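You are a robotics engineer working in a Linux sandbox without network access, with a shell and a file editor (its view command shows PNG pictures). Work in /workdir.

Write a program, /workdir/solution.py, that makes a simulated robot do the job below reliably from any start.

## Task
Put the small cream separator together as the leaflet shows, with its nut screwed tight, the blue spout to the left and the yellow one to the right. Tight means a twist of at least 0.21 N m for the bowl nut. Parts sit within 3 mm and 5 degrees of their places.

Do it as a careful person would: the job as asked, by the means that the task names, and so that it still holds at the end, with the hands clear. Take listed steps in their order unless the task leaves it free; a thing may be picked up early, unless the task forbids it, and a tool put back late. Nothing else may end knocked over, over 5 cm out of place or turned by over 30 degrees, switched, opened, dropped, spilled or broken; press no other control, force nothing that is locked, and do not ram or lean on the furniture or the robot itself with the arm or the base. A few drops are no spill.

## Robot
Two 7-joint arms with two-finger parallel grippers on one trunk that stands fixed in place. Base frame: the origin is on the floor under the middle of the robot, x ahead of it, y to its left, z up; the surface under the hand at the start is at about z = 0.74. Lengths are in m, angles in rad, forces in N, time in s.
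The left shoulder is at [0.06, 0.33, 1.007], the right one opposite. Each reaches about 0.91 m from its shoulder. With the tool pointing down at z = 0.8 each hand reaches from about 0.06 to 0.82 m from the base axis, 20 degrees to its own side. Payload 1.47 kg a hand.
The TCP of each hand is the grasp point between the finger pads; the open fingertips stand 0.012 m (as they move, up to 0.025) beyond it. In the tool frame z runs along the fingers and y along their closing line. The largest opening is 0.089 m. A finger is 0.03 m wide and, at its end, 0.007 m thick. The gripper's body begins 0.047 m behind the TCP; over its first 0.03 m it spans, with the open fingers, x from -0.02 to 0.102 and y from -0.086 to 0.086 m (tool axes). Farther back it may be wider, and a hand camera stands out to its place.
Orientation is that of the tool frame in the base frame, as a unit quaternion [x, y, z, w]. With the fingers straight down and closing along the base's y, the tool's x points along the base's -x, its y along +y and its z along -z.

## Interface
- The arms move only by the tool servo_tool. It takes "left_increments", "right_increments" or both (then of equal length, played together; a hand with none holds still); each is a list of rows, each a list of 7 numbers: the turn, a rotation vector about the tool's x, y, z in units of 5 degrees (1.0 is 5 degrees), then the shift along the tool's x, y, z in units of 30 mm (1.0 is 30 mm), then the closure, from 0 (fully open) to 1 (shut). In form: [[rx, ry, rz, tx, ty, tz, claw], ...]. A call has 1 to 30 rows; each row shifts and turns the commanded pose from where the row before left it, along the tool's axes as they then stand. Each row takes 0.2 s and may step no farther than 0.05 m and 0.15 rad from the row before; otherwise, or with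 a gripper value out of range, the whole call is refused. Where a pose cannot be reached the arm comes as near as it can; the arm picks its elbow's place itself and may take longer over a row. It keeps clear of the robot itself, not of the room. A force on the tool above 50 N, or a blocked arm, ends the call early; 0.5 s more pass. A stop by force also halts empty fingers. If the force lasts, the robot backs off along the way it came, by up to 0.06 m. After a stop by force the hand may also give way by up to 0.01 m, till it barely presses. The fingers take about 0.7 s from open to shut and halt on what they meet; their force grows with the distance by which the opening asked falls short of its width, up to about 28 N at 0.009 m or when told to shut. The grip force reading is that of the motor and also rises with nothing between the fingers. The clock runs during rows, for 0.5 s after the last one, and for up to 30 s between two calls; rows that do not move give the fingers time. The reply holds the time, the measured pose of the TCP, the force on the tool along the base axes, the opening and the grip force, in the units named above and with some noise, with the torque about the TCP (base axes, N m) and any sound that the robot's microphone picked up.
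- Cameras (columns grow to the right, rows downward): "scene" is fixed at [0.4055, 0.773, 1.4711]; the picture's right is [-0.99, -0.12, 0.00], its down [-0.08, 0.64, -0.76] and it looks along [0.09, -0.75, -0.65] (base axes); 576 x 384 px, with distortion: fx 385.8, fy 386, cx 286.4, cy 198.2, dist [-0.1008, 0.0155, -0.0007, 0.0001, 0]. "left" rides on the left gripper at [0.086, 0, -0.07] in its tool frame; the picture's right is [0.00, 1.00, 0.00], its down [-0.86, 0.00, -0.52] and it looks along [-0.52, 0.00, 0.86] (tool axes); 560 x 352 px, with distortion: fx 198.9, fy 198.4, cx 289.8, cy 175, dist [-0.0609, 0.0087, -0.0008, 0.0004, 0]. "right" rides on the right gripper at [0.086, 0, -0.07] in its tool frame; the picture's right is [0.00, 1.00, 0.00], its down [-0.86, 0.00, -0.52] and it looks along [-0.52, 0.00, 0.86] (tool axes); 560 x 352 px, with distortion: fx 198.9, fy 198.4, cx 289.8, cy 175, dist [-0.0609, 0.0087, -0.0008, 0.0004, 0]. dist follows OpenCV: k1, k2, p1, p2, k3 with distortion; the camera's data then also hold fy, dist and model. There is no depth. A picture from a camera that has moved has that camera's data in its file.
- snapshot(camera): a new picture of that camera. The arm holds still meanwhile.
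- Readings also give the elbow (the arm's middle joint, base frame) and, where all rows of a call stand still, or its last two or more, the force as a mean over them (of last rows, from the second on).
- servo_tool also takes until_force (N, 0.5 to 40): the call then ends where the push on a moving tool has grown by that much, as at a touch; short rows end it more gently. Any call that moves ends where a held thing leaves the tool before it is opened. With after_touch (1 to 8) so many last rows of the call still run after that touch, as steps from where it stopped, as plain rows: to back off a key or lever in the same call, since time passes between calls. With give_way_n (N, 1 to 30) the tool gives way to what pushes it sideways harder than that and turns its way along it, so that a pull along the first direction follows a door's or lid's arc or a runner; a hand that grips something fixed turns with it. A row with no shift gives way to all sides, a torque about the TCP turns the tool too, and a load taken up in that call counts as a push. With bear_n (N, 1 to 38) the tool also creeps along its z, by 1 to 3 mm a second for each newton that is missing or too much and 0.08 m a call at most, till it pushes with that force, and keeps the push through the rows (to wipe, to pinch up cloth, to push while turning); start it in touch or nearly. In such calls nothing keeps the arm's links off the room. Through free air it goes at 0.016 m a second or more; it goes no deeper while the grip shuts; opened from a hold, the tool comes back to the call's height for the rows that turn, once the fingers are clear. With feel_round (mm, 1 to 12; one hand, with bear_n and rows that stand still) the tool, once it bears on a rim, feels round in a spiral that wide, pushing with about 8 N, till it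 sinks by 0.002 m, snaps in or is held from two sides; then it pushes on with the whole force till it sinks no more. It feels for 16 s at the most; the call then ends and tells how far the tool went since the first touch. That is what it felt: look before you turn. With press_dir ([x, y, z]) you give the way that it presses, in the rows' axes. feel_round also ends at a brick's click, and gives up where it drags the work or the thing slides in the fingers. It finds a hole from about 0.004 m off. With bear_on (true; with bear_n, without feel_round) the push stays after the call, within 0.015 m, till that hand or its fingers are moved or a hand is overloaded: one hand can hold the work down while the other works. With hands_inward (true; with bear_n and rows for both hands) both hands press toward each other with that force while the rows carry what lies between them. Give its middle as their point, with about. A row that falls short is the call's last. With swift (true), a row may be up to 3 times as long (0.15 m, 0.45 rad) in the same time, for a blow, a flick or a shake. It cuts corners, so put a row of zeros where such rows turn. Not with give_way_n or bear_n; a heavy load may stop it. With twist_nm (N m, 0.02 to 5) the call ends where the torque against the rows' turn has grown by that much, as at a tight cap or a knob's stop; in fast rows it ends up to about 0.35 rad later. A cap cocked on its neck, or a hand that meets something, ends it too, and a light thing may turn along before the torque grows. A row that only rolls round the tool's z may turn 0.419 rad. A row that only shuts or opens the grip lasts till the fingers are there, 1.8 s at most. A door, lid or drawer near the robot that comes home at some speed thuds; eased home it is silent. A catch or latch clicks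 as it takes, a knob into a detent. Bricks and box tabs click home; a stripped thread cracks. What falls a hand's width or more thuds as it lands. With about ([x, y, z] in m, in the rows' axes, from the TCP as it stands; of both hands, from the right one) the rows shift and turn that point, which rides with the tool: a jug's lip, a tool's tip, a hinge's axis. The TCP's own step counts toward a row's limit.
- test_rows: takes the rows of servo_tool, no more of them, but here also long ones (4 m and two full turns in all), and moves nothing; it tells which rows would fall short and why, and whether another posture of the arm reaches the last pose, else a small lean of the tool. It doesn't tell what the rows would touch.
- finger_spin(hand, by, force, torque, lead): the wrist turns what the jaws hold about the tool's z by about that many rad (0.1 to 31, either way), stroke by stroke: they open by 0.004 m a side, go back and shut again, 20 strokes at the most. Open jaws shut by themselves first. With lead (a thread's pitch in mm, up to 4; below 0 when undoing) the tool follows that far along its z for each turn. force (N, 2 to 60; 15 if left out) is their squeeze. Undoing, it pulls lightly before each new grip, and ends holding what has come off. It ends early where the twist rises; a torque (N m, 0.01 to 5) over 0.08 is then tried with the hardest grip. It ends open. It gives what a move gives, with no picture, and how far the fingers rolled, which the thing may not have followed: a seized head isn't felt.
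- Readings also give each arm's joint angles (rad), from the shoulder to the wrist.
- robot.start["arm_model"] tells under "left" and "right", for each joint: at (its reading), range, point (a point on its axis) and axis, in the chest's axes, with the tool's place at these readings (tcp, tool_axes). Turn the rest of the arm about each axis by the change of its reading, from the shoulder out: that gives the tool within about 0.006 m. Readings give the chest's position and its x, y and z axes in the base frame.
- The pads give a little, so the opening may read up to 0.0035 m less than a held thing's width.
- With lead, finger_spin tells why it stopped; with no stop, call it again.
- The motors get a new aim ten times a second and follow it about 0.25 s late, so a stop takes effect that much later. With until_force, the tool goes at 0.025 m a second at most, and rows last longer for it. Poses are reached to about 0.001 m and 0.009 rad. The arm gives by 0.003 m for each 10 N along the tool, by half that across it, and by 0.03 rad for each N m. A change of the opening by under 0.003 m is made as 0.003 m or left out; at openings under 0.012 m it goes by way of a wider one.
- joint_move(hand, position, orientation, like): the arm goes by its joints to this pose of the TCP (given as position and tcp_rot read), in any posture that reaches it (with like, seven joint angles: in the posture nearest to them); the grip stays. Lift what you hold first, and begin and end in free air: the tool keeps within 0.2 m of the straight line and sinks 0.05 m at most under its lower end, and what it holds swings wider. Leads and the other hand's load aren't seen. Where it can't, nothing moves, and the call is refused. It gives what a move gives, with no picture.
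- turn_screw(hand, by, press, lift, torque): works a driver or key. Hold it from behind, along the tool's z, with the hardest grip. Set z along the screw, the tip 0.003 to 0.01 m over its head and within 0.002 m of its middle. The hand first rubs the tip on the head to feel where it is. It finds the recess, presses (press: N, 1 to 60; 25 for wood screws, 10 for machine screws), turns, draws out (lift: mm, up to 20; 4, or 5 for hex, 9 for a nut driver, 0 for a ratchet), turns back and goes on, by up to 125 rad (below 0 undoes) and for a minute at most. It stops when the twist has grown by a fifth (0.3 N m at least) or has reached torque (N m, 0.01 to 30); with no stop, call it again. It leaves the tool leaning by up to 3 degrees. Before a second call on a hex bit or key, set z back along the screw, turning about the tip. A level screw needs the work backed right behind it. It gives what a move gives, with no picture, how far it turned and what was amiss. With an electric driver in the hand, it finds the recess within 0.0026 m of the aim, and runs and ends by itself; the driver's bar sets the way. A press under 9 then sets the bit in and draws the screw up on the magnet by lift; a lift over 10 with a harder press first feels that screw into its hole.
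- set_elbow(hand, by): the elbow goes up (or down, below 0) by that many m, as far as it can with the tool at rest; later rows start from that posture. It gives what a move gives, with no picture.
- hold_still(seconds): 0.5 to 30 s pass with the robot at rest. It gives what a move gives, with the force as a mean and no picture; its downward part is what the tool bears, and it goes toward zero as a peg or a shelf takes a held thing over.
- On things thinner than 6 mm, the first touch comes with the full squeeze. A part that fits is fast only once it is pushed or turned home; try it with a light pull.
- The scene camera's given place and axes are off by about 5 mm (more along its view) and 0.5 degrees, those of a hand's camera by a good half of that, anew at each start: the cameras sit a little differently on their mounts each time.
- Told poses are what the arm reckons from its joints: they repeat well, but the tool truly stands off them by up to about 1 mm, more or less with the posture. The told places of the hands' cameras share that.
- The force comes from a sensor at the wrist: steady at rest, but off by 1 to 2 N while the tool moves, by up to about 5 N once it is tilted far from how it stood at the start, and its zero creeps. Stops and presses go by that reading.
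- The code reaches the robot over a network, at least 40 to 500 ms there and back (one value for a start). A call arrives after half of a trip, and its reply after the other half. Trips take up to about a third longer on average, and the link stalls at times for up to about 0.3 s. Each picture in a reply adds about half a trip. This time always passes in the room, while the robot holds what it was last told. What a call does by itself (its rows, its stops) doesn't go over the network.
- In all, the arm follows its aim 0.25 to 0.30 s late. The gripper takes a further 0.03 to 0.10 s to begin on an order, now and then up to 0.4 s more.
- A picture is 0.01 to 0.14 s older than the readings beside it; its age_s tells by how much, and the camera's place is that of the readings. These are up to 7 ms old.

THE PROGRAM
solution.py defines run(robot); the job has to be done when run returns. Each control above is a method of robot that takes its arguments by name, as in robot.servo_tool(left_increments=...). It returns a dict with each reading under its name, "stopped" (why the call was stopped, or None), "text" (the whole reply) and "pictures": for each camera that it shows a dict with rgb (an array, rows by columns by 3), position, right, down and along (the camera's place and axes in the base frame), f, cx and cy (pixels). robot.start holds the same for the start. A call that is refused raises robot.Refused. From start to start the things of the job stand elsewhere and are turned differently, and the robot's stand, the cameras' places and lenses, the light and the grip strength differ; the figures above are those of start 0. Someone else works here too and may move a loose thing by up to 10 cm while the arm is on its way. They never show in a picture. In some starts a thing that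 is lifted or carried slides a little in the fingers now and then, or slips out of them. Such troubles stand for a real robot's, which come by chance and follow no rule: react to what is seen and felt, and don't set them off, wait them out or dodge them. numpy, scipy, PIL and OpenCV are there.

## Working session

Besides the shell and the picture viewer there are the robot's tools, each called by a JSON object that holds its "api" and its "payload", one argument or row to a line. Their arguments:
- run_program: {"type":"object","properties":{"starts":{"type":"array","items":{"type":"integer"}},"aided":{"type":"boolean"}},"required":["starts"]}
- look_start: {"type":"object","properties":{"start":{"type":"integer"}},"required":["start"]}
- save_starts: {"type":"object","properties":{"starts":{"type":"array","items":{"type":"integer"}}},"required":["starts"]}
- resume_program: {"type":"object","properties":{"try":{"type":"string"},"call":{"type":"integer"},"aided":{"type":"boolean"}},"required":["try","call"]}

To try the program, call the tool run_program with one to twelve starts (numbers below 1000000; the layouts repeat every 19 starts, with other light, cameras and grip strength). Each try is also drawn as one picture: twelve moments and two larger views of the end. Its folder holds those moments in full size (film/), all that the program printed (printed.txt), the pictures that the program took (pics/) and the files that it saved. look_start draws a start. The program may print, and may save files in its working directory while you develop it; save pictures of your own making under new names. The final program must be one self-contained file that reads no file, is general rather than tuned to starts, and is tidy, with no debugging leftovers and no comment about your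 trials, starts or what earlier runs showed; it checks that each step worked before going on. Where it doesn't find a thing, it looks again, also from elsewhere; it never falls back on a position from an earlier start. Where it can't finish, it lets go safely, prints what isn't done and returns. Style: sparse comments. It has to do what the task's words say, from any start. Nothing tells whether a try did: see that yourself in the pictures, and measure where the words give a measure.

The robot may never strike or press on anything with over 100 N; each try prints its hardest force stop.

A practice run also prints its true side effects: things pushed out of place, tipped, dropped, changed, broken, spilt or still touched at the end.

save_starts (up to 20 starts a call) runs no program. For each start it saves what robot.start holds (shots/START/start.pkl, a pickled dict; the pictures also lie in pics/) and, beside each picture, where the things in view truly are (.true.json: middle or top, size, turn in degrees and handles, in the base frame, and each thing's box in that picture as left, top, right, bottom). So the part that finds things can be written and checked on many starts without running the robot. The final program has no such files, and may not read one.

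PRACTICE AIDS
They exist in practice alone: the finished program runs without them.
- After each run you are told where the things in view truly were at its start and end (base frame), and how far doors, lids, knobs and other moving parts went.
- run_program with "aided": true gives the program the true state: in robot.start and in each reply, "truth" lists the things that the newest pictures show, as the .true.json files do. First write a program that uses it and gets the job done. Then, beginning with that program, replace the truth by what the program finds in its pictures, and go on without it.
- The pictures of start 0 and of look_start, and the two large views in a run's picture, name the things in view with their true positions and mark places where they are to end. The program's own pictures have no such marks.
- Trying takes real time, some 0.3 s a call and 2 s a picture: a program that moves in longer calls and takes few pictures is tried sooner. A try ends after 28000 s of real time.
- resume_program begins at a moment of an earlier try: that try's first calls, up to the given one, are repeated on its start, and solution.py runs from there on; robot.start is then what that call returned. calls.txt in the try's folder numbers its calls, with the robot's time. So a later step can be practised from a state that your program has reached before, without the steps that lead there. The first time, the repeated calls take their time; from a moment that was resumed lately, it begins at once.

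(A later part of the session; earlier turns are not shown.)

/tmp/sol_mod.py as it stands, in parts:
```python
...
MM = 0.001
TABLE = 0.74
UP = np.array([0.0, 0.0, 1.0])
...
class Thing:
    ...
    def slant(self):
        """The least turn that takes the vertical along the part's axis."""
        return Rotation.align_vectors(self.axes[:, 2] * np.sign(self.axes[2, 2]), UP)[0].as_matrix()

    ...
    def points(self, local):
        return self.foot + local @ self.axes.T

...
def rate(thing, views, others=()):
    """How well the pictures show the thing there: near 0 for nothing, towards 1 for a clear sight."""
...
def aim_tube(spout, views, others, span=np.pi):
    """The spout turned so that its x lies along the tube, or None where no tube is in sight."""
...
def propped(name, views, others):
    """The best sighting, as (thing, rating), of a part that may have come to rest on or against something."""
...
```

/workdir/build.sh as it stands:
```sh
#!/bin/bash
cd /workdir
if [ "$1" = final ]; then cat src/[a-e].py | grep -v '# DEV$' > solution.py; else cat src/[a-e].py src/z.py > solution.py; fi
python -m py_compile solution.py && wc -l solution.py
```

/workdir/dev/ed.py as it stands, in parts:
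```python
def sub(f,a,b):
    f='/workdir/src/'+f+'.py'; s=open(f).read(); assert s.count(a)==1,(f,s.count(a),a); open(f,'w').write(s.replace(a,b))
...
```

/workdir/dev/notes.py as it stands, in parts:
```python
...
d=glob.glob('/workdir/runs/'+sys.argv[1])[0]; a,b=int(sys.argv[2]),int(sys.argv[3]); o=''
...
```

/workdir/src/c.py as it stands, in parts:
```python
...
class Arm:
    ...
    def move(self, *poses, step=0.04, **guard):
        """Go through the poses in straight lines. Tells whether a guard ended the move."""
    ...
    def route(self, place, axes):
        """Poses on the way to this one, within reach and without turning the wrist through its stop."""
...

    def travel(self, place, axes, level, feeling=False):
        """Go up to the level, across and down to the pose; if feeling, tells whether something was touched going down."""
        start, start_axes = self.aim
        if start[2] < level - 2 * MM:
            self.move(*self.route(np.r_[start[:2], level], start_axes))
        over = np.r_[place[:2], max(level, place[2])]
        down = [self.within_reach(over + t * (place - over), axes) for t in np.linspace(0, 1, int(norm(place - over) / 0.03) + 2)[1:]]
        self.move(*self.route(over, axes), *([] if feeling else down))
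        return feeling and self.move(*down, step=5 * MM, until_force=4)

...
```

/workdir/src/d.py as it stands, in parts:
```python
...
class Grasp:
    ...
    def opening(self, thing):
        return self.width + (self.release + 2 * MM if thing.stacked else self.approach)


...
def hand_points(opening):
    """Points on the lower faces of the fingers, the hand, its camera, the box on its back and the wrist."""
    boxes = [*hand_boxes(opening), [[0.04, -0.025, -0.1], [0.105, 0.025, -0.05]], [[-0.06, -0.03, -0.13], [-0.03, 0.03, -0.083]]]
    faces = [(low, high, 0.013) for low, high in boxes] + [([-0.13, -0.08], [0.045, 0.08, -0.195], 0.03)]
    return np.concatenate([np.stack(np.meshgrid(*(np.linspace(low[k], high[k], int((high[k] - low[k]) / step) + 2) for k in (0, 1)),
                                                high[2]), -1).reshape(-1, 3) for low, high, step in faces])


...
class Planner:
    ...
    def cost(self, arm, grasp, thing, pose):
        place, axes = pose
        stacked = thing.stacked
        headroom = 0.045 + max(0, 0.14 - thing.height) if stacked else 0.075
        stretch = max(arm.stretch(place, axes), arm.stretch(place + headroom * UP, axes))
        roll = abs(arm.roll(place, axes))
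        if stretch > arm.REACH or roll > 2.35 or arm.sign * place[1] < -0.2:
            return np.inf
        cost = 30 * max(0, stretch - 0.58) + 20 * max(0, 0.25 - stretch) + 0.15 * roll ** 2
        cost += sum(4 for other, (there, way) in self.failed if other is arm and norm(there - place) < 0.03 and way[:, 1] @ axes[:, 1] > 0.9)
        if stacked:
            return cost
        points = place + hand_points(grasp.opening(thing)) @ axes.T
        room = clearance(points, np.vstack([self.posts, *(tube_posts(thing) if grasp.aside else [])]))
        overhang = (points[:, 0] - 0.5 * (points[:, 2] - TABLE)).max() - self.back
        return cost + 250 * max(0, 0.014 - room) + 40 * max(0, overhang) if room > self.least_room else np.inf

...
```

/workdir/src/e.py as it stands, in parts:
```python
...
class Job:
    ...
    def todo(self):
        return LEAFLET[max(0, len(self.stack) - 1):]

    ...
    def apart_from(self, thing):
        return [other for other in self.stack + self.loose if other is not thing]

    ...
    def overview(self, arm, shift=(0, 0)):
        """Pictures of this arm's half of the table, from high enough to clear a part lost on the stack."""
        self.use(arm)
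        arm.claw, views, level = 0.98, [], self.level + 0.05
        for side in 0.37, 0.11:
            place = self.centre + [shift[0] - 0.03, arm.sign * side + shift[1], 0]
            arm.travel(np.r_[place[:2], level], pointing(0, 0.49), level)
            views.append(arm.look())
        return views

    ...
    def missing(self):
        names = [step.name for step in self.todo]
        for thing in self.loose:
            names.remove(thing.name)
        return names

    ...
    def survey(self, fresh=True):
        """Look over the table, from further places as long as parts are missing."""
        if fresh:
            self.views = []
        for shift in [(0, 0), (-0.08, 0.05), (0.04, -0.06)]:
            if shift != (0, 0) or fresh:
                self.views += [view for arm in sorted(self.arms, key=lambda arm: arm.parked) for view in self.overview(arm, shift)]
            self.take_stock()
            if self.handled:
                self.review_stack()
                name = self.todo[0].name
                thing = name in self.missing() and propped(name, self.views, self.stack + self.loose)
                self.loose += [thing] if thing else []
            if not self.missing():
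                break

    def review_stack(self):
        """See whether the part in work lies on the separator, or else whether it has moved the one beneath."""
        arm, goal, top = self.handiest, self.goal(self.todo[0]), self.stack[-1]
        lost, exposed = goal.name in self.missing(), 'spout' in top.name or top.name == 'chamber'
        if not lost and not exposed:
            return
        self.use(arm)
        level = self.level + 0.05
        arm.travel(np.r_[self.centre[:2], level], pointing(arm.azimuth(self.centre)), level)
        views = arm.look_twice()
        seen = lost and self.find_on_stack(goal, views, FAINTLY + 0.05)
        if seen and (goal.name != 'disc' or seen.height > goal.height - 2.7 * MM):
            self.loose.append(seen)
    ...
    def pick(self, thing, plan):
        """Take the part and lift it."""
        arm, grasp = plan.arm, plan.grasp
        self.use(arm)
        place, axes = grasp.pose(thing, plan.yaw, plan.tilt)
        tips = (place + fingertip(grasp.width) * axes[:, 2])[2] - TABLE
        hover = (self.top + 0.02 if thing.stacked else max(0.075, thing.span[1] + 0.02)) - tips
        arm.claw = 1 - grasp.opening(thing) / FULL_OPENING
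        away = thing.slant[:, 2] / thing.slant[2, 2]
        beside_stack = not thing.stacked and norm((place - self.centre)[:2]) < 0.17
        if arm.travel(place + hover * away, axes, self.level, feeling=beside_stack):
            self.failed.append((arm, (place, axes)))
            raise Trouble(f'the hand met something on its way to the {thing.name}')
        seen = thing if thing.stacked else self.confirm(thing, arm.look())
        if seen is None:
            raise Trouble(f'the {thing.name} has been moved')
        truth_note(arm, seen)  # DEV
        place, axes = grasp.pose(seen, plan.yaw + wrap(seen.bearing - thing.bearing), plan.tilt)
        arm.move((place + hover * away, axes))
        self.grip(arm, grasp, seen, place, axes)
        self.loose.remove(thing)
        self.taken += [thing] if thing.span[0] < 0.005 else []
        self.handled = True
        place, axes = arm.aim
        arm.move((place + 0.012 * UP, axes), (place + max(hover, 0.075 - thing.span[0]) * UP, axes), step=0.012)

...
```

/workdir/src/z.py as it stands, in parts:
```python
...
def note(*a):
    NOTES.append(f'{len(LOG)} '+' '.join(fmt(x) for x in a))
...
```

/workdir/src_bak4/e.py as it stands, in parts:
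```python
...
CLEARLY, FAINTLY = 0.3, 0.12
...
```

```bash
cd /workdir; cat dev/ed.py; cat > dev/edit1.py <<'EOF'
import sys; sys.path.insert(0,'dev')
from ed import *
sub('src/e.py', """            if self.handled:
                self.review_stack()
                name = self.todo[0].name
                thing = name in self.missing() and propped(name, self.views, self.stack + self.loose)
                self.loose += [thing] if thing else []
            if not self.missing():
                break
""", """            if self.handled:
                self.review_table()
                self.review_stack()
            if not self.missing():
                break

    def review_table(self):
        \"\"\"See whether the part in work lies at a slant, if it is missing or its level sighting is a poor one.\"\"\"
        name, views = self.todo[0].name, self.views[-4:]
        level = [(rate(thing, views, self.apart_from(thing)), thing) for thing in self.loose if thing.name == name]
        rating, rival = (0, None) if name in self.missing() else min(level, key=lambda pair: pair[0])
        if rating < 1.5 * CLEARLY:
            others = self.apart_from(rival)
            thing, better = propped(name, views, others)
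            note('propped', name, rating, better, thing and (thing.foot * 1e3, np.degrees(thing.lean)))  # DEV
            if better > max(rating, 0.25) + 0.08:
                thing = aim_tube(thing, views, others) if 'spout' in name else thing
                if thing:
                    self.loose = [other for other in self.loose if other is not rival] + [thing]
""")
sub('src/e.py', """        arm.claw, views, level = 0.98, [], self.level + 0.05
""", """        views, level = [], self.level + 0.05
        arm.ascend(level)
        arm.claw = 0.98
""")
sub('src/e.py', """        away = thing.slant[:, 2] / thing.slant[2, 2]
""", """        away = (UP - axes[2, 1] * axes[:, 1]) / (1 - axes[2, 1] ** 2)
""")
sub('src/c.py', """    def travel(self, place, axes, level, feeling=False):
        \"\"\"Go up to the level, across and down to the pose; if feeling, tells whether something was touched going down.\"\"\"
        start, start_axes = self.aim
        if start[2] < level - 2 * MM:
            self.move(*self.route(np.r_[start[:2], level], start_axes))
""", """    def ascend(self, level):
        place, axes = self.aim
        if place[2] < level - 2 * MM:
            self.move(*self.route(np.r_[place[:2], level], axes))

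    def travel(self, place, axes, level, feeling=False):
        \"\"\"Go up to the level, across and down to the pose; if feeling, tells whether something was touched going down.\"\"\"
        self.ascend(level)
""")
sub('src/d.py', """        points = place + hand_points(grasp.opening(thing)) @ axes.T
""", """        points = place + hand_points(grasp.opening(thing)) @ axes.T
        if points[:, 2].min() < TABLE - MM:
            return np.inf
""")
EOF
python dev/edit1.py; ./build.sh; cat dev/notes.py; ls runs | tail -20
```

```text
def sub(f,a,b):
    f='/workdir/src/'+f+'.py'; s=open(f).read(); assert s.count(a)==1,(f,s.count(a),a); open(f,'w').write(s.replace(a,b))
def between(f,a,b,new):
    f='/workdir/src/'+f+'.py'; s=open(f).read(); assert s.count(a)==1,(f,s.count(a),a); i=s.index(a); j=s.index(b,i+1) if b else len(s); open(f,'w').write(s[:i]+new+s[j:])
1420 solution.py
import sys,glob
d=glob.glob('/workdir/runs/'+sys.argv[1])[0]; a,b=int(sys.argv[2]),int(sys.argv[3]); o=''
for l in open(d+'/notes.txt'):
    l=l.rstrip(); w=l.split()
    if not w or not w[0].isdigit() or not a<=int(w[0])<=b or (' sight ' in l and len(sys.argv)<5): continue
    if 'truth-est' in l: o+=' T'+l.split('truth-est')[1].replace('tilt ','t').replace(' yaw ',' y')
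    else: o+='\n'+l.split(' F (')[0][:170]
print(o)
029_start8
029_start9
030_start62
030_start63
030_start64
030_start65
030_start66
030_start67
030_start68
030_start69
030_start70
030_start71
030_start72
030_start73
031_start11
031_start12
031_start13
031_start14
031_start16
031_start17Traceback (most recent call last):
  File "/workdir/dev/edit1.py", line 3, in <module>
    sub('src/e.py', """            if self.handled:
    ~~~^^^^^^^^^^^^^^^^^^^^^^^^^^^^^^^^^^^^^^^^^^^^
                    self.review_stack()
                    ^^^^^^^^^^^^^^^^^^^
    ...<23 lines>...
                        self.loose = [other for other in self.loose if other is not rival] + [thing]
                        ^^^^^^^^^^^^^^^^^^^^^^^^^^^^^^^^^^^^^^^^^^^^^^^^^^^^^^^^^^^^^^^^^^^^^^^^^^^^
    """)
    ^^^^
  File "/workdir/dev/ed.py", line 2, in sub
    f='/workdir/src/'+f+'.py'; s=open(f).read(); assert s.count(a)==1,(f,s.count(a),a); open(f,'w').write(s.replace(a,b))
                                 ~~~~^^^
FileNotFoundError: [Errno 2] No such file or directory: '/workdir/src/src/e.py.py'
```

```bash
cd /workdir; sed -i "s#'src/\([a-e]\).py'#'\1'#" dev/edit1.py; python dev/edit1.py; ./build.sh; cat dev/placetest.py >> solution.py; for s in 11 12 13 14 16 17; do echo == $s; grep -E "LANDED|SKIP|STOPPED" runs/031_start$s/notes.txt | cut -c1-200; done
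```

```text
1439 solution.py
== 11
73 LANDED carrier from 58 ([0.619, 0.471, 0.763], 0) found [('[618.6 472.1 763.0]', 0)]
292 LANDED necked disc from 225 ([0.717, 0.333, 0.783], 37) found []
292 SKIP necked disc
328 LANDED hood from 305 ([0.658, 0.39, 0.798], 33) found [('[632.7 48.6 864.2]', 3)]
== 12
73 LANDED carrier from 58 ([0.576, 0.499, 0.763], 0) found [('[576.6 499.9 763.0]', 0)]
248 LANDED necked disc from 225 ([0.62, 0.369, 0.781], 29) found [('[620.3 369.3 780.8]', 29)]
281 STOPPED stopped in row 5 (left hand): the held thing left the tool; the commanded pose is now the measured one
== 13
93 LANDED carrier from 78 ([0.568, 0.458, 0.763], 0) found [('[568.6 457.4 763.0]', 0)]
273 LANDED necked disc from 250 ([0.627, 0.473, 0.769], 0) found [('[627.7 473.7 768.8]', 0)]
282 STOPPED stopped in row 5 (left hand): the held thing left the tool; the commanded pose is now the measured one
== 14
72 LANDED carrier from 57 ([0.392, 0.396, 0.763], 0) found [('[391.6 396.3 763.0]', 0)]
94 STOPPED stopped in row 1 (left hand): it sank and bears again, or is held from two sides; the commanded pose is now the measured one
298 LANDED necked disc from 231 ([0.621, 0.418, 0.758], 117) found []
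298 SKIP necked disc
333 LANDED hood from 310 ([0.565, 0.286, 0.796], 26) found [('[482.2 98.6 862.6]', 3)]
339 STOPPED stopped in row 2 (left hand): the force on the tool passed its limit at 50 N (the readings are from after the stop); the commanded pose is now the measured one
340 STOPPED stopped in row 3 (left hand): the force on the tool passed its limit at 50 N (the readings are from after the stop); the commanded pose is now the measured one
341 STOPPED stopped in row 3 (left hand): the held thing left the tool; the commanded pose is now the measured one
528 LANDED nut from 463 ([0.42, -0.111, 0.755], 90) found []
528 SKIP nut
557 LANDED blue spout from 543 ([0.581, -0.017, 0.754], 0) found [('[558.3 -28.9 754.0]', 0)]
614 LANDED yellow spout from 594 ([0.317, -0.091, 0.754], 180) found [('[304.4 -67.1 754.0]', 180)]
773 LANDED chamber from 709 ([0.366, 0.26, 0.771], 11) found [('[366.5 256.4 763.0]', 0)]
== 16
81 LANDED carrier from 58 ([0.592, 0.532, 0.77], 18) found [('[592.4 532.9 770.1]', 17)]
256 LANDED necked disc from 233 ([0.615, 0.374, 0.781], 29) found [('[615.3 373.8 781.4]', 29)]
313 LANDED hood from 290 ([0.616, 0.451, 0.798], 33) found [('[603.7 441.3 792.5]', 3)]
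425 STOPPED stopped in row 3 (left hand): the held thing left the tool; the commanded pose is now the measured one
== 17
100 LANDED carrier from 55 ([0.718, -0.241, 0.775], 41) found [('[718.9 -241.4 775.4]', 37)]
312 LANDED necked disc from 247 ([0.642, 0.154, 0.784], 41) found []
312 SKIP necked disc
370 LANDED hood from 327 ([0.482, 0.343, 0.777], 13) found [('[479.4 342.0 771.0]', 0)]
```

{"api": "run_program", "payload": {
  "starts": [11,14,16,17],
  "aided": true
}}

```text
start 11: the program ran to its end; ended at 2201 s after 782 calls; force stops 0; side effects: none; picture: runs/032_start11/film.png
truly, at the start (base frame, m): disc carrier middle [0.548, -0.096, 0.763], turned 121.0 degrees; cone disc middle [0.675, 0.427, 0.776], turned -108.0 degrees; cone disc middle [0.649, 0.346, 0.776], turned -108.0 degrees; cone disc middle [0.622, 0.266, 0.776], turned -108.0 degrees; cone disc middle [0.756, 0.401, 0.776], turned -108.0 degrees; cone disc middle [0.729, 0.32, 0.776], turned -108.0 degrees; necked disc middle [0.703, 0.239, 0.783], turned -108.0 degrees; bowl hood middle [0.51, 0.141, 0.771], turned 152.0 degrees; milk spout middle [0.713, -0.106, 0.754], turned -8.0 degrees; cream spout middle [0.49, 0.013, 0.754], turned 3.0 degrees; float chamber middle [0.62, -0.269, 0.763], turned 87.0 degrees; milk float middle [0.496, 0.234, 0.753], turned 92.0 degrees; milk tank middle [0.795, -0.338, 0.772], turned 63.0 degrees; bowl nut middle [0.508, 0.382, 0.746], turned 98.0 degrees
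truly, at the end (base frame, m): bowl hood middle [0.63, 0.05, 0.863], turned 109.0 degrees; milk spout middle [0.487, -0.27, 0.778], turned -122.0 degrees; cream spout middle [0.49, 0.013, 0.754], turned 3.0 degrees; float chamber middle [0.62, -0.269, 0.763], turned 87.0 degrees; milk float middle [0.496, 0.234, 0.753], turned 92.0 degrees; milk tank middle [0.795, -0.338, 0.772], turned 63.0 degrees; bowl nut middle [0.63, 0.05, 0.9], turned -17.0 degrees
truly, parts that move: small separator crank turns from 0 (shut) to 360 (open) degrees: 0 at the start, 0 to 0 on the way, 0 at the end
Stopped because the blue spout is nowhere to be seen. Not done: blue spout, yellow spout, chamber, float, tank.
troubles ['326 the nut slipped out of the fingers', '350 the nut slipped out of the fingers', '425 the blue spout slipped out of the fingers', '451 the blue spout slipped out of the fingers', '516 the blue spout is nowhere to be seen', '582 the blue spout is nowhere to be seen', '648 the blue spout is nowhere to be seen', '714 the blue spout is nowhere to be seen']

start 14: the program ran to its end; ended at 1894 s after 841 calls; force stops 0; side effects: cs tank was dropped, not set down; cs chamber was dropped, not set down; cs cream was dropped, not set down; picture: runs/032_start14/film.png
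truly, at the start (base frame, m): disc carrier middle [0.366, 0.419, 0.763], turned -81.0 degrees; cone disc middle [0.467, 0.397, 0.776], turned -66.0 degrees; cone disc middle [0.502, 0.32, 0.776], turned -66.0 degrees; cone disc middle [0.537, 0.242, 0.776], turned -66.0 degrees; cone disc middle [0.544, 0.432, 0.776], turned -66.0 degrees; cone disc middle [0.579, 0.355, 0.776], turned -66.0 degrees; necked disc middle [0.614, 0.277, 0.783], turned -66.0 degrees; bowl hood middle [0.6, 0.556, 0.771], turned -119.0 degrees; milk spout middle [0.495, -0.054, 0.754], turned 79.0 degrees; cream spout middle [0.328, -0.094, 0.754], turned -70.0 degrees; float chamber middle [0.386, -0.302, 0.763], turned -79.0 degrees; milk float middle [0.376, 0.165, 0.753], turned -169.0 degrees; milk tank middle [0.644, -0.246, 0.772], turned -63.0 degrees; bowl nut middle [0.292, 0.166, 0.746], turned 8.0 degrees; small separator crank middle [0.565, 0.1, 0.771], turned to 0.0 degrees (shut 0.0, open 360.0); drying board middle [0.54, 0.337, 0.764], turned -66.0 degrees
truly, at the end (base frame, m): necked disc middle [0.63, 0.4, 0.759], turned -63.0 degrees; milk spout middle [0.48, 0.125, 0.87], turned 90.0 degrees; cream spout middle [0.481, 0.073, 0.892], turned -90.0 degrees; float chamber middle [0.481, 0.099, 0.923], turned -102.0 degrees; milk tank middle [0.481, 0.1, 0.968], turned -126.0 degrees
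truly, parts that move: small separator crank turns from 0 (shut) to 360 (open) degrees: 0 at the start, 0 to 0 on the way, -0 at the end
troubles ['351 the nut slipped out of the fingers', '696 the float is nowhere to be seen']

start 16: the program ran to its end; ended at 1594 s after 716 calls; force stops 0; side effects: cs tank was dropped, not set down; cs cream was dropped, not set down; cs chamber was dropped, not set down; picture: runs/032_start16/film.png
truly, at the start (base frame, m): disc carrier middle [0.378, 0.157, 0.763], turned -27.0 degrees; cone disc middle [0.56, 0.47, 0.776], turned -86.0 degrees; cone disc middle [0.567, 0.385, 0.776], turned -86.0 degrees; cone disc middle [0.573, 0.3, 0.776], turned -86.0 degrees; cone disc middle [0.645, 0.476, 0.776], turned -86.0 degrees; cone disc middle [0.651, 0.391, 0.776], turned -86.0 degrees; necked disc middle [0.658, 0.306, 0.783], turned -86.0 degrees; bowl hood middle [0.441, 0.425, 0.771], turned -61.0 degrees; milk spout middle [0.629, -0.107, 0.754], turned -105.0 degrees; cream spout middle [0.394, 0.016, 0.754], turned -72.0 degrees; float chamber middle [0.433, -0.259, 0.763], turned -11.0 degrees; milk float middle [0.482, -0.15, 0.753], turned -82.0 degrees; milk tank middle [0.666, -0.297, 0.772], turned -84.0 degrees; bowl nut middle [0.396, 0.29, 0.746], turned -30.0 degrees
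truly, at the end (base frame, m): milk spout middle [0.531, 0.126, 0.87], turned 90.0 degrees; cream spout middle [0.53, 0.074, 0.892], turned -90.0 degrees; float chamber middle [0.531, 0.1, 0.923], turned 21.0 degrees; milk tank middle [0.531, 0.1, 0.968], turned 57.0 degrees
truly, parts that move: small separator crank turns from 0 (shut) to 360 (open) degrees: 0 at the start, 0 to 0 on the way, 0 at the end
troubles []

start 17: the program ran to its end; ended at 351 s after 124 calls; force stops 0; side effects: none; picture: runs/032_start17/film.png
truly, at the start (base frame, m): disc carrier middle [0.461, 0.129, 0.763], turned 156.0 degrees; cone disc middle [0.643, 0.329, 0.776], turned -95.0 degrees; cone disc middle [0.636, 0.245, 0.776], turned -95.0 degrees; cone disc middle [0.629, 0.16, 0.776], turned -95.0 degrees; cone disc middle [0.728, 0.323, 0.776], turned -95.0 degrees; cone disc middle [0.721, 0.238, 0.776], turned -95.0 degrees; necked disc middle [0.714, 0.153, 0.783], turned -95.0 degrees; bowl hood middle [0.447, 0.294, 0.771], turned 55.0 degrees; milk spout middle [0.711, -0.186, 0.754], turned -130.0 degrees; cream spout middle [0.481, -0.197, 0.754], turned 169.0 degrees; float chamber middle [0.456, -0.336, 0.763], turned 3.0 degrees; milk float middle [0.406, -0.051, 0.753], turned -6.0 degrees; milk tank middle [0.72, -0.397, 0.772], turned 165.0 degrees; bowl nut middle [0.484, 0.378, 0.746], turned 36.0 degrees; drying board middle [0.679, 0.241, 0.764], turned -95.0 degrees
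truly, at the end (base frame, m): disc carrier middle [0.478, -0.097, 0.757], turned -148.0 degrees; cone disc middle [0.643, 0.329, 0.776], turned -95.0 degrees; cone disc middle [0.636, 0.245, 0.776], turned -95.0 degrees; cone disc middle [0.629, 0.16, 0.776], turned -95.0 degrees; cone disc middle [0.728, 0.323, 0.776], turned -95.0 degrees; cone disc middle [0.721, 0.238, 0.776], turned -95.0 degrees; necked disc middle [0.714, 0.153, 0.783], turned -95.0 degrees; bowl hood middle [0.447, 0.294, 0.771], turned 55.0 degrees; milk spout middle [0.711, -0.186, 0.754], turned -130.0 degrees; cream spout middle [0.481, -0.197, 0.754], turned 169.0 degrees; float chamber middle [0.456, -0.336, 0.763], turned 3.0 degrees; milk float middle [0.406, -0.051, 0.753], turned -6.0 degrees; milk tank middle [0.72, -0.397, 0.772], turned 165.0 degrees; bowl nut middle [0.484, 0.378, 0.746], turned 36.0 degrees
truly, parts that move: small separator crank turns from 0 (shut) to 360 (open) degrees: 0 at the start, 0 to 0 on the way, 0 at the end
Stopped because test over. Not done: carrier, disc, disc, disc, disc, disc, necked disc, hood, nut, blue spout, yellow spout, chamber, float, tank.
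troubles []
```

```bash
cd /workdir; for s in 11 14 16 17; do echo == $s; grep -E "LANDED|SKIP|STOPPED|TROUBLE|propped|Traceback" runs/032_start$s/notes.txt | cut -c1-170; done
```

```text
== 11
58 TROUBLE dropped carrier edge (None None)
73 propped carrier 0 0.470 ([583.9 221.5 748.5] 18.1)
73 LANDED carrier from 58 ([0.582, 0.214, 0.77], 17) found [('[581.7 214.7 770.3]', 18)]
224 TROUBLE dropped necked disc board (None None)
239 propped necked disc 0 0.515 ([677.1 329.1 767.2] 29.5)
239 LANDED necked disc from 224 ([0.683, 0.325, 0.781], 29) found [('[683.7 325.3 780.6]', 30)]
277 TROUBLE dropped hood board (None None)
292 propped hood 0 0.434 ([655.4 349.5 753.8] 0.557)
292 LANDED hood from 277 ([0.656, 0.349, 0.785], 0) found [('[655.7 349.6 784.8]', 1)]
326 STOPPED stopped in row 6 (left hand): the held thing left the tool; the commanded pose is now the measured one
326 TROUBLE the nut slipped out of the fingers (stopped in row 6 (left hand): the held thing left the tool; the commanded pose is now the measured one None)
341 propped nut 0 0.469 ([739.9 365.6 753.6] 8.9)
350 STOPPED stopped in row 7 (left hand): the held thing left the tool; the commanded pose is now the measured one
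350 TROUBLE the nut slipped out of the fingers (stopped in row 7 (left hand): the held thing left the tool; the commanded pose is now the measured one None)
365 propped nut 0 0.495 ([740.3 368.2 753.6] 3.1)
425 STOPPED stopped in row 4 (right hand): the held thing left the tool; the commanded pose is now the measured one
425 TROUBLE the blue spout slipped out of the fingers (None stopped in row 4 (right hand): the held thing left the tool; the commanded pose is now the measured one)
451 STOPPED stopped in row 4 (right hand): the held thing left the tool; the commanded pose is now the measured one
451 TROUBLE the blue spout slipped out of the fingers (None stopped in row 4 (right hand): the held thing left the tool; the commanded pose is now the measured one)
466 propped blue spout 0 0.109 ([507.0 -264.7 748.5] 48.3)
486 propped blue spout 0 0.064 ([360.9 291.6 754.2] 28.4)
508 propped blue spout 0 0.195 ([474.3 -225.5 754.9] 43.3)
516 TROUBLE the blue spout is nowhere to be seen (None None)
530 propped blue spout 0 0.115 ([509.0 -262.5 753.1] 49.9)
552 propped blue spout 0 0.058 ([363.0 294.4 755.6] 25.0)
574 propped blue spout 0 0.184 ([474.1 -227.3 758.8] 46.9)
582 TROUBLE the blue spout is nowhere to be seen (None None)
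596 propped blue spout 0 0.110 ([508.6 -262.8 751.0] 49.4)
618 propped blue spout 0 0.057 ([358.2 300.4 755.7] 24.8)
640 propped blue spout 0 0.200 ([471.8 -225.1 759.8] 48.7)
648 TROUBLE the blue spout is nowhere to be seen (None None)
662 propped blue spout 0 0.100 ([508.3 -261.1 745.1] 46.2)
684 propped blue spout 0 0.059 ([354.7 294.4 754.0] 33.5)
706 propped blue spout 0 0.200 ([471.7 -225.5 760.3] 49.2)
714 TROUBLE the blue spout is nowhere to be seen (None None)
728 propped blue spout 0 0.099 ([509.4 -262.6 750.8] 47.7)
750 propped blue spout 0 0.062 ([362.8 295.2 755.6] 23.3)
772 propped blue spout 0 0.172 ([476.6 -224.5 750.9] 41.1)
780 TROUBLE the blue spout is nowhere to be seen (None None)
== 14
56 TROUBLE dropped carrier edge (None None)
71 propped carrier 0.410 0.414 ([405.6 382.4 740.7] 2.3)
71 LANDED carrier from 56 ([0.405, 0.383, 0.763], 0) found [('[403.8 383.1 763.0]', 0)]
221 TROUBLE dropped necked disc board (None None)
236 propped necked disc 0 0.221 ([626.0 398.2 752.1] 47.1)
258 propped necked disc 0 0.199 ([619.7 396.9 761.0] 11.6)
280 propped necked disc 0 0.243 ([630.2 400.6 738.5] 47.1)
288 LANDED necked disc from 221 ([0.63, 0.4, 0.759], 117) found []
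288 SKIP necked disc
300 TROUBLE dropped hood board (None None)
315 propped hood 0 0.539 ([506.3 396.8 767.8] 24.6)
315 LANDED hood from 300 ([0.52, 0.396, 0.796], 25) found [('[519.1 395.1 796.0]', 25)]
351 STOPPED stopped in row 4 (right hand): the held thing left the tool; the commanded pose is now the measured one
351 TROUBLE the nut slipped out of the fingers (None stopped in row 4 (right hand): the held thing left the tool; the commanded pose is now the measured one)
434 TROUBLE dropped blue spout base (None None)
448 LANDED blue spout from 434 ([0.476, -0.008, 0.754], 180) found [('[501.8 -13.0 754.0]', 180)]
518 TROUBLE dropped yellow spout base (None None)
538 LANDED yellow spout from 518 ([0.304, -0.07, 0.754], 180) found [('[307.8 -43.7 754.0]', 180)]
610 TROUBLE dropped chamber base (None None)
624 propped chamber 0.318 0.657 ([407.0 195.1 747.9] 11.4)
644 propped chamber 0.313 0.651 ([406.3 195.7 748.6] 9.2)
666 propped chamber 0.323 0.619 ([407.0 195.4 750.2] 12.5)
674 LANDED chamber from 610 ([0.404, 0.198, 0.771], 11) found [('[402.7 197.9 772.6]', 13)]
696 TROUBLE the float is nowhere to be seen (None None)
743 TROUBLE dropped float board (None None)
758 propped float 0 0.544 ([562.5 388.9 755.4] 0.409)
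766 LANDED float from 743 ([0.564, 0.39, 0.767], 0) found [('[562.5 389.0 768.2]', 0)]
803 TROUBLE dropped tank base (None None)
817 LANDED tank from 803 ([0.347, 0.276, 0.772], 0) found [('[346.7 275.5 772.0]', 0)]
== 16
58 TROUBLE dropped carrier edge (None None)
73 propped carrier 0 0.382 ([626.3 248.6 748.5] 16.6)
73 LANDED carrier from 58 ([0.627, 0.242, 0.77], 17) found [('[626.9 242.1 770.6]', 17)]
233 TROUBLE dropped necked disc board (None None)
248 propped necked disc 0 0.473 ([597.1 400.0 767.1] 29.8)
248 LANDED necked disc from 233 ([0.604, 0.404, 0.781], 29) found [('[603.9 403.6 780.5]', 30)]
285 TROUBLE dropped hood board (None None)
300 propped hood 0 0.571 ([544.9 465.5 754.3] 0.805)
300 LANDED hood from 285 ([0.546, 0.467, 0.785], 0) found [('[545.1 465.9 785.3]', 1)]
338 TROUBLE dropped nut board (None None)
353 propped nut 0 0.716 ([600.4 321.8 754.1] 1.3)
353 LANDED nut from 338 ([0.601, 0.322, 0.76], 0) found [('[600.5 321.9 760.6]', 1)]
422 TROUBLE dropped blue spout board (None None)
437 propped blue spout 0.391 0.650 ([640.2 486.0 754.1] 0.122)
437 LANDED blue spout from 422 ([0.641, 0.512, 0.768], 0) found [('[640.2 486.0 768.1]', 0)]
475 TROUBLE dropped yellow spout base (None None)
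495 LANDED yellow spout from 475 ([0.37, -0.09, 0.754], 180) found [('[361.3 -65.4 754.0]', 180)]
564 TROUBLE dropped chamber base (None None)
578 propped chamber 0.420 0.629 ([616.8 12.7 746.5] 5.6)
584 LANDED chamber from 564 ([0.619, 0.011, 0.768], 7) found [('[618.2 10.9 769.4]', 6)]
622 TROUBLE dropped float edge (None None)
645 LANDED float from 622 ([0.512, 0.287, 0.753], 0) found [('[511.9 287.7 752.9]', 0)]
679 TROUBLE dropped tank base (None None)
693 LANDED tank from 679 ([0.385, 0.184, 0.772], 0) found [('[384.8 184.3 772.0]', 0)]
== 17
55 TROUBLE dropped carrier part (None None)
70 propped carrier 0 0.173 ([492.0 -99.9 766.2] 50.3)
92 propped carrier 0 0.166 ([487.3 -102.5 763.7] 47.7)
114 propped carrier 0 0.209 ([491.6 -111.3 761.2] 44.8)
122 LANDED carrier from 55 ([0.478, -0.097, 0.757], 112) found []
122 SKIP carrier
122 Traceback (most recent call last):
```

```bash
cd /workdir; cat dev/slips.py | head -40; python dev/notes.py 032_start11 395 470
```

```text
import sys,glob,pickle,numpy as np
np.set_printoptions(precision=3,suppress=True,linewidth=200)
for pat in sys.argv[1:]:
  for d in sorted(glob.glob('/workdir/runs/'+pat)):
    try: N=open(d+'/notes.txt').read().split('\n')
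    except OSError: continue
    ev=[int(l.split()[0]) for l in N if 'TROUBLE' in l and 'slipped' in l]
    if not ev: continue
    st,L=pickle.load(open(d+'/log.pkl','rb')); K=pickle.load(open(d+'/kept.pkl','rb'))
    for c in ev:
        k=[k for k in K if k[0]<=c and k[1]=='held'][-1]; h=k[2]; r0=L[k[0]-1][2]; r=L[c-1][2]
        p0,p=np.array(r0[h+'_position']),np.array(r[h+'_position'])
        print(d[-11:],c,k[3][0],'aside %.3f'%k[4]['aside'],'dt %.1f'%(r['clock']-r0['clock']),'from',p0,'moved',p-p0,'rows',[len(L[i][1].get(h+'_increments',[])) for i in range(k[0],c)],str(r['stopped'])[11:17],'w',[round(L[i][2].get(h+'_grip_width',0)*1e3,1) for i in range(k[0]-1,c)],'gf',r0[h+'_gripper_force'])

395 spin None 14.0 6 159.3 [-0.3 0.5 -0.1]
398 spin None 14.0 6 156.0 [0.1 -0.0 0.7]
400 spin the twist at the wrist rose to the torque asked for 8.4 5 154.0 [-0.1 0.6 -0.3]
409 twist 0.310
415 after nut [0.3 -0.2 -7.8] lean 0.578 turn 0 0.631 T [-0.6 0.6 -1.7] t0 y-17.0
415 PLAN blue spout right cost 2.8 tilt 15.0 yaw -60.0 aside -0.046 [0.6 0.0 0.9] clock 841.6
420 confirm blue spout ([0.6873 -0.1034 0.7400] [-0.2 -0.9 0.0] -8.8 0.640) T [0.0 1.6 0.0] t0 y-8.0
422 down [-0.6 0.8 -0.7]
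423 closed 0.005 0.005 d [-0.7 0.7 -0.9]
425 STOPPED stopped in row 4 (right hand): the held thing left the tool; the commanded pose is now the measured one
425 TROUBLE the blue spout slipped out of the fingers (None stopped in row 4 (right hand): the held thing left the tool; the commanded pose is now the measured one)
440 STOCK 5 of 5 ()
440 PLAN blue spout right cost 2.8 tilt 15.0 yaw -60.0 aside -0.046 [0.6 0.0 0.9] clock 1091.2
446 confirm blue spout ([0.6901 -0.0967 0.7400] [-0.2 -1.3 0.0] -11.8 0.627) T [-0.4 1.4 0.0] t0 y-12.0
448 down [0.2 0.5 -0.1]
449 closed 0.005 0.005 d [-0.1 0.5 -0.9]
451 STOPPED stopped in row 4 (right hand): the held thing left the tool; the commanded pose is now the measured one
451 TROUBLE the blue spout slipped out of the fingers (None stopped in row 4 (right hand): the held thing left the tool; the commanded pose is now the measured one)
466 propped blue spout 0 0.109 ([507.0 -264.7 748.5] 48.3)
```

View /workdir/runs/032_start11/film.png

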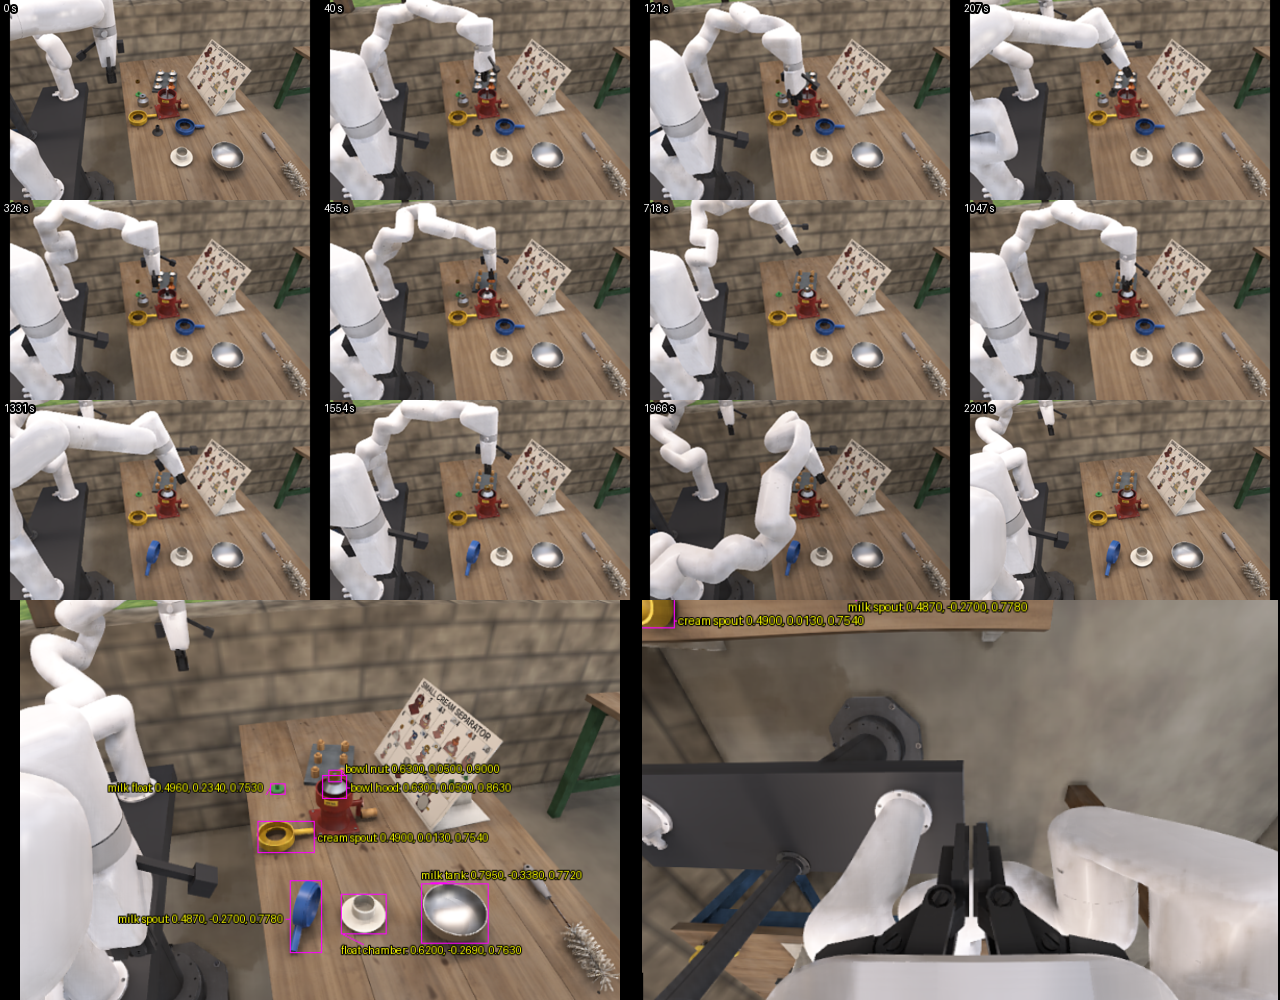

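```bash
cd /workdir; timeout 550 python dev/slips.py '01[0-9]_*' '02[0-1]_*' '03[0-2]_*' 2>&1 | cut -c1-210
```

```text
/016_start0 75 carrier aside 0.000 dt 3.9 from [ 0.363 -0.09   0.789] moved [0.    0.    0.052] rows [0, 0, 8] row 6  w [20.1, 20.1, 0.0, 0.0] gf 28.1
/016_start0 434 tank aside -0.062 dt 8.0 from [ 0.651 -0.37   0.812] moved [-0.054  0.157  0.217] rows [0, 0, 8, 4, 12] row 5  w [6.5, 6.5, 0.0, 6.5, 6.5, 0.0] gf 27.6
017_start10 50 carrier aside 0.000 dt 3.9 from [0.396 0.065 0.788] moved [ 0.001 -0.001  0.186] rows [8, 4] row 4  w [20.0, 20.0, 0.0] gf 23.3
017_start10 299 yellow spout aside 0.000 dt 4.1 from [ 0.425 -0.081  0.77 ] moved [-0.     0.     0.188] rows [8, 4] row 4  w [16.1, 16.1, 0.0] gf 22.9
017_start13 210 nut aside 0.000 dt 3.6 from [0.511 0.246 0.768] moved [-0.001  0.     0.138] rows [8, 4] row 3  w [29.5, 29.5, 0.0] gf 27.5
017_start13 313 chamber aside 0.000 dt 2.2 from [ 0.532 -0.231  0.785] moved [-0.001 -0.001  0.07 ] rows [8] row 8  w [51.7, 2.9] gf 27.9
017_start15 298 chamber aside 0.000 dt 4.9 from [ 0.531 -0.425  0.787] moved [0.022 0.087 0.187] rows [8, 4, 12] row 3  w [52.0, 51.6, 51.6, 0.0] gf 20.2
017_start15 362 tank aside -0.062 dt 2.4 from [ 0.656 -0.552  0.813] moved [ 0.    -0.001  0.075] rows [8] row 8  w [4.0, 0.0] gf 18.4
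/017_start5 276 blue spout aside 0.046 dt 4.5 from [ 0.703 -0.137  0.785] moved [-0.007  0.008  0.186] rows [8, 4, 29] row 2  w [5.1, 5.1, 5.1, 0.0] gf 26.8
018_start14 517 float aside 0.000 dt 5.8 from [ 0.501 -0.08   0.783] moved [-0.02   0.181  0.225] rows [8, 5, 7] row 7  w [12.8, 12.8, 12.8, 0.0] gf 26.4
018_start16 73 carrier aside 0.000 dt 1.5 from [0.423 0.219 0.789] moved [ 0.   -0.    0.04] rows [8] row 5  w [20.0, 0.0] gf 27.6
018_start16 238 necked disc aside 0.000 dt 4.6 from [0.657 0.306 0.811] moved [-0.083 -0.135  0.16 ] rows [5, 4, 8] row 5  w [26.8, 26.8, 26.8, 0.0] gf 27.4
018_start18 571 tank aside -0.062 dt 2.2 from [0.359 0.073 0.812] moved [0.    0.    0.075] rows [8] row 8  w [4.4, 0.0] gf 26.1
018_start19 306 yellow spout aside 0.000 dt 1.7 from [ 0.477 -0.221  0.77 ] moved [0.    0.    0.047] rows [8] row 6  w [16.1, 0.0] gf 27.9
018_start19 330 yellow spout aside 0.000 dt 1.9 from [ 0.471 -0.221  0.771] moved [0.    0.    0.057] rows [8] row 7  w [16.1, 0.0] gf 28.0
019_start38 373 tank aside -0.062 dt 4.4 from [ 0.652 -0.369  0.812] moved [0.    0.    0.226] rows [8, 5] row 5  w [6.5, 6.5, 0.0] gf 21.2
019_start39 368 chamber aside 0.000 dt 5.3 from [ 0.403 -0.476  0.787] moved [0.022 0.129 0.187] rows [8, 4, 15] row 4  w [51.9, 51.9, 51.9, 0.0] gf 22.8
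021_start56 241 nut aside 0.000 dt 1.9 from [0.411 0.215 0.768] moved [-0.     0.     0.062] rows [8] row 7  w [29.3, 0.0] gf 28.0
021_start56 385 float aside 0.000 dt 5.1 from [ 0.414 -0.028  0.779] moved [-0.026  0.052  0.166] rows [8, 4, 7] row 4  w [12.7, 12.7, 12.7, 0.0] gf 27.6
021_start58 304 yellow spout aside 0.000 dt 3.5 from [ 0.362 -0.134  0.771] moved [-0.    -0.001  0.174] rows [8, 4] row 4  w [16.0, 16.0, 0.0] gf 27.5
021_start60 319 yellow spout aside 0.000 dt 5.7 from [ 0.525 -0.172  0.77 ] moved [0.041 0.041 0.187] rows [8, 4, 10] row 4  w [15.7, 15.7, 15.7, 0.0] gf 27.5
031_start12 281 hood aside 0.000 dt 5.3 from [0.429 0.416 0.814] moved [0.127 0.057 0.186] rows [8, 4, 6] row 5  w [37.4, 37.4, 37.4, 0.0] gf 27.9
031_start13 282 necked disc aside 0.000 dt 5.8 from [0.627 0.473 0.797] moved [-0.021 -0.148  0.172] rows [7, 4, 11] row 5  w [26.5, 26.5, 26.5, 0.0] gf 27.9
031_start16 425 hood aside 0.000 dt 3.0 from [0.61  0.44  0.838] moved [-0.002 -0.001  0.161] rows [6, 3] row 3  w [38.0, 38.0, 10.0] gf 27.8
032_start11 326 nut aside 0.000 dt 8.1 from [0.505 0.381 0.768] moved [ 0.23  -0.015  0.161] rows [8, 4, 7, 30] row 6  w [29.9, 29.9, 29.9, 29.9, 0.0] gf 23.9
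032_start11 350 nut aside 0.000 dt 2.1 from [0.736 0.366 0.782] moved [0.001 0.002 0.063] rows [7] row 7  w [29.9, 0.0] gf 22.9
032_start11 425 blue spout aside -0.046 dt 3.9 from [ 0.644 -0.121  0.784] moved [-0.     0.     0.186] rows [8, 4] row 4  w [5.3, 5.3, 0.0] gf 22.7
032_start11 451 blue spout aside -0.046 dt 3.9 from [ 0.647 -0.114  0.784] moved [-0.001 -0.     0.187] rows [8, 4] row 4  w [5.3, 5.3, 0.0] gf 22.1
032_start14 351 nut aside 0.000 dt 3.6 from [0.292 0.165 0.769] moved [0.001 0.001 0.181] rows [8, 4] row 4  w [29.6, 29.6, 0.0] gf 25.9
```

```bash
cd /workdir; rm -rf src_bak5; cp -r src src_bak5; ./build.sh final; grep -n "note(\|DEV\|keep(" solution.py; cp solution.py dev/final_033.py; ./build.sh
```

```text
1372 solution.py
1439 solution.py
```

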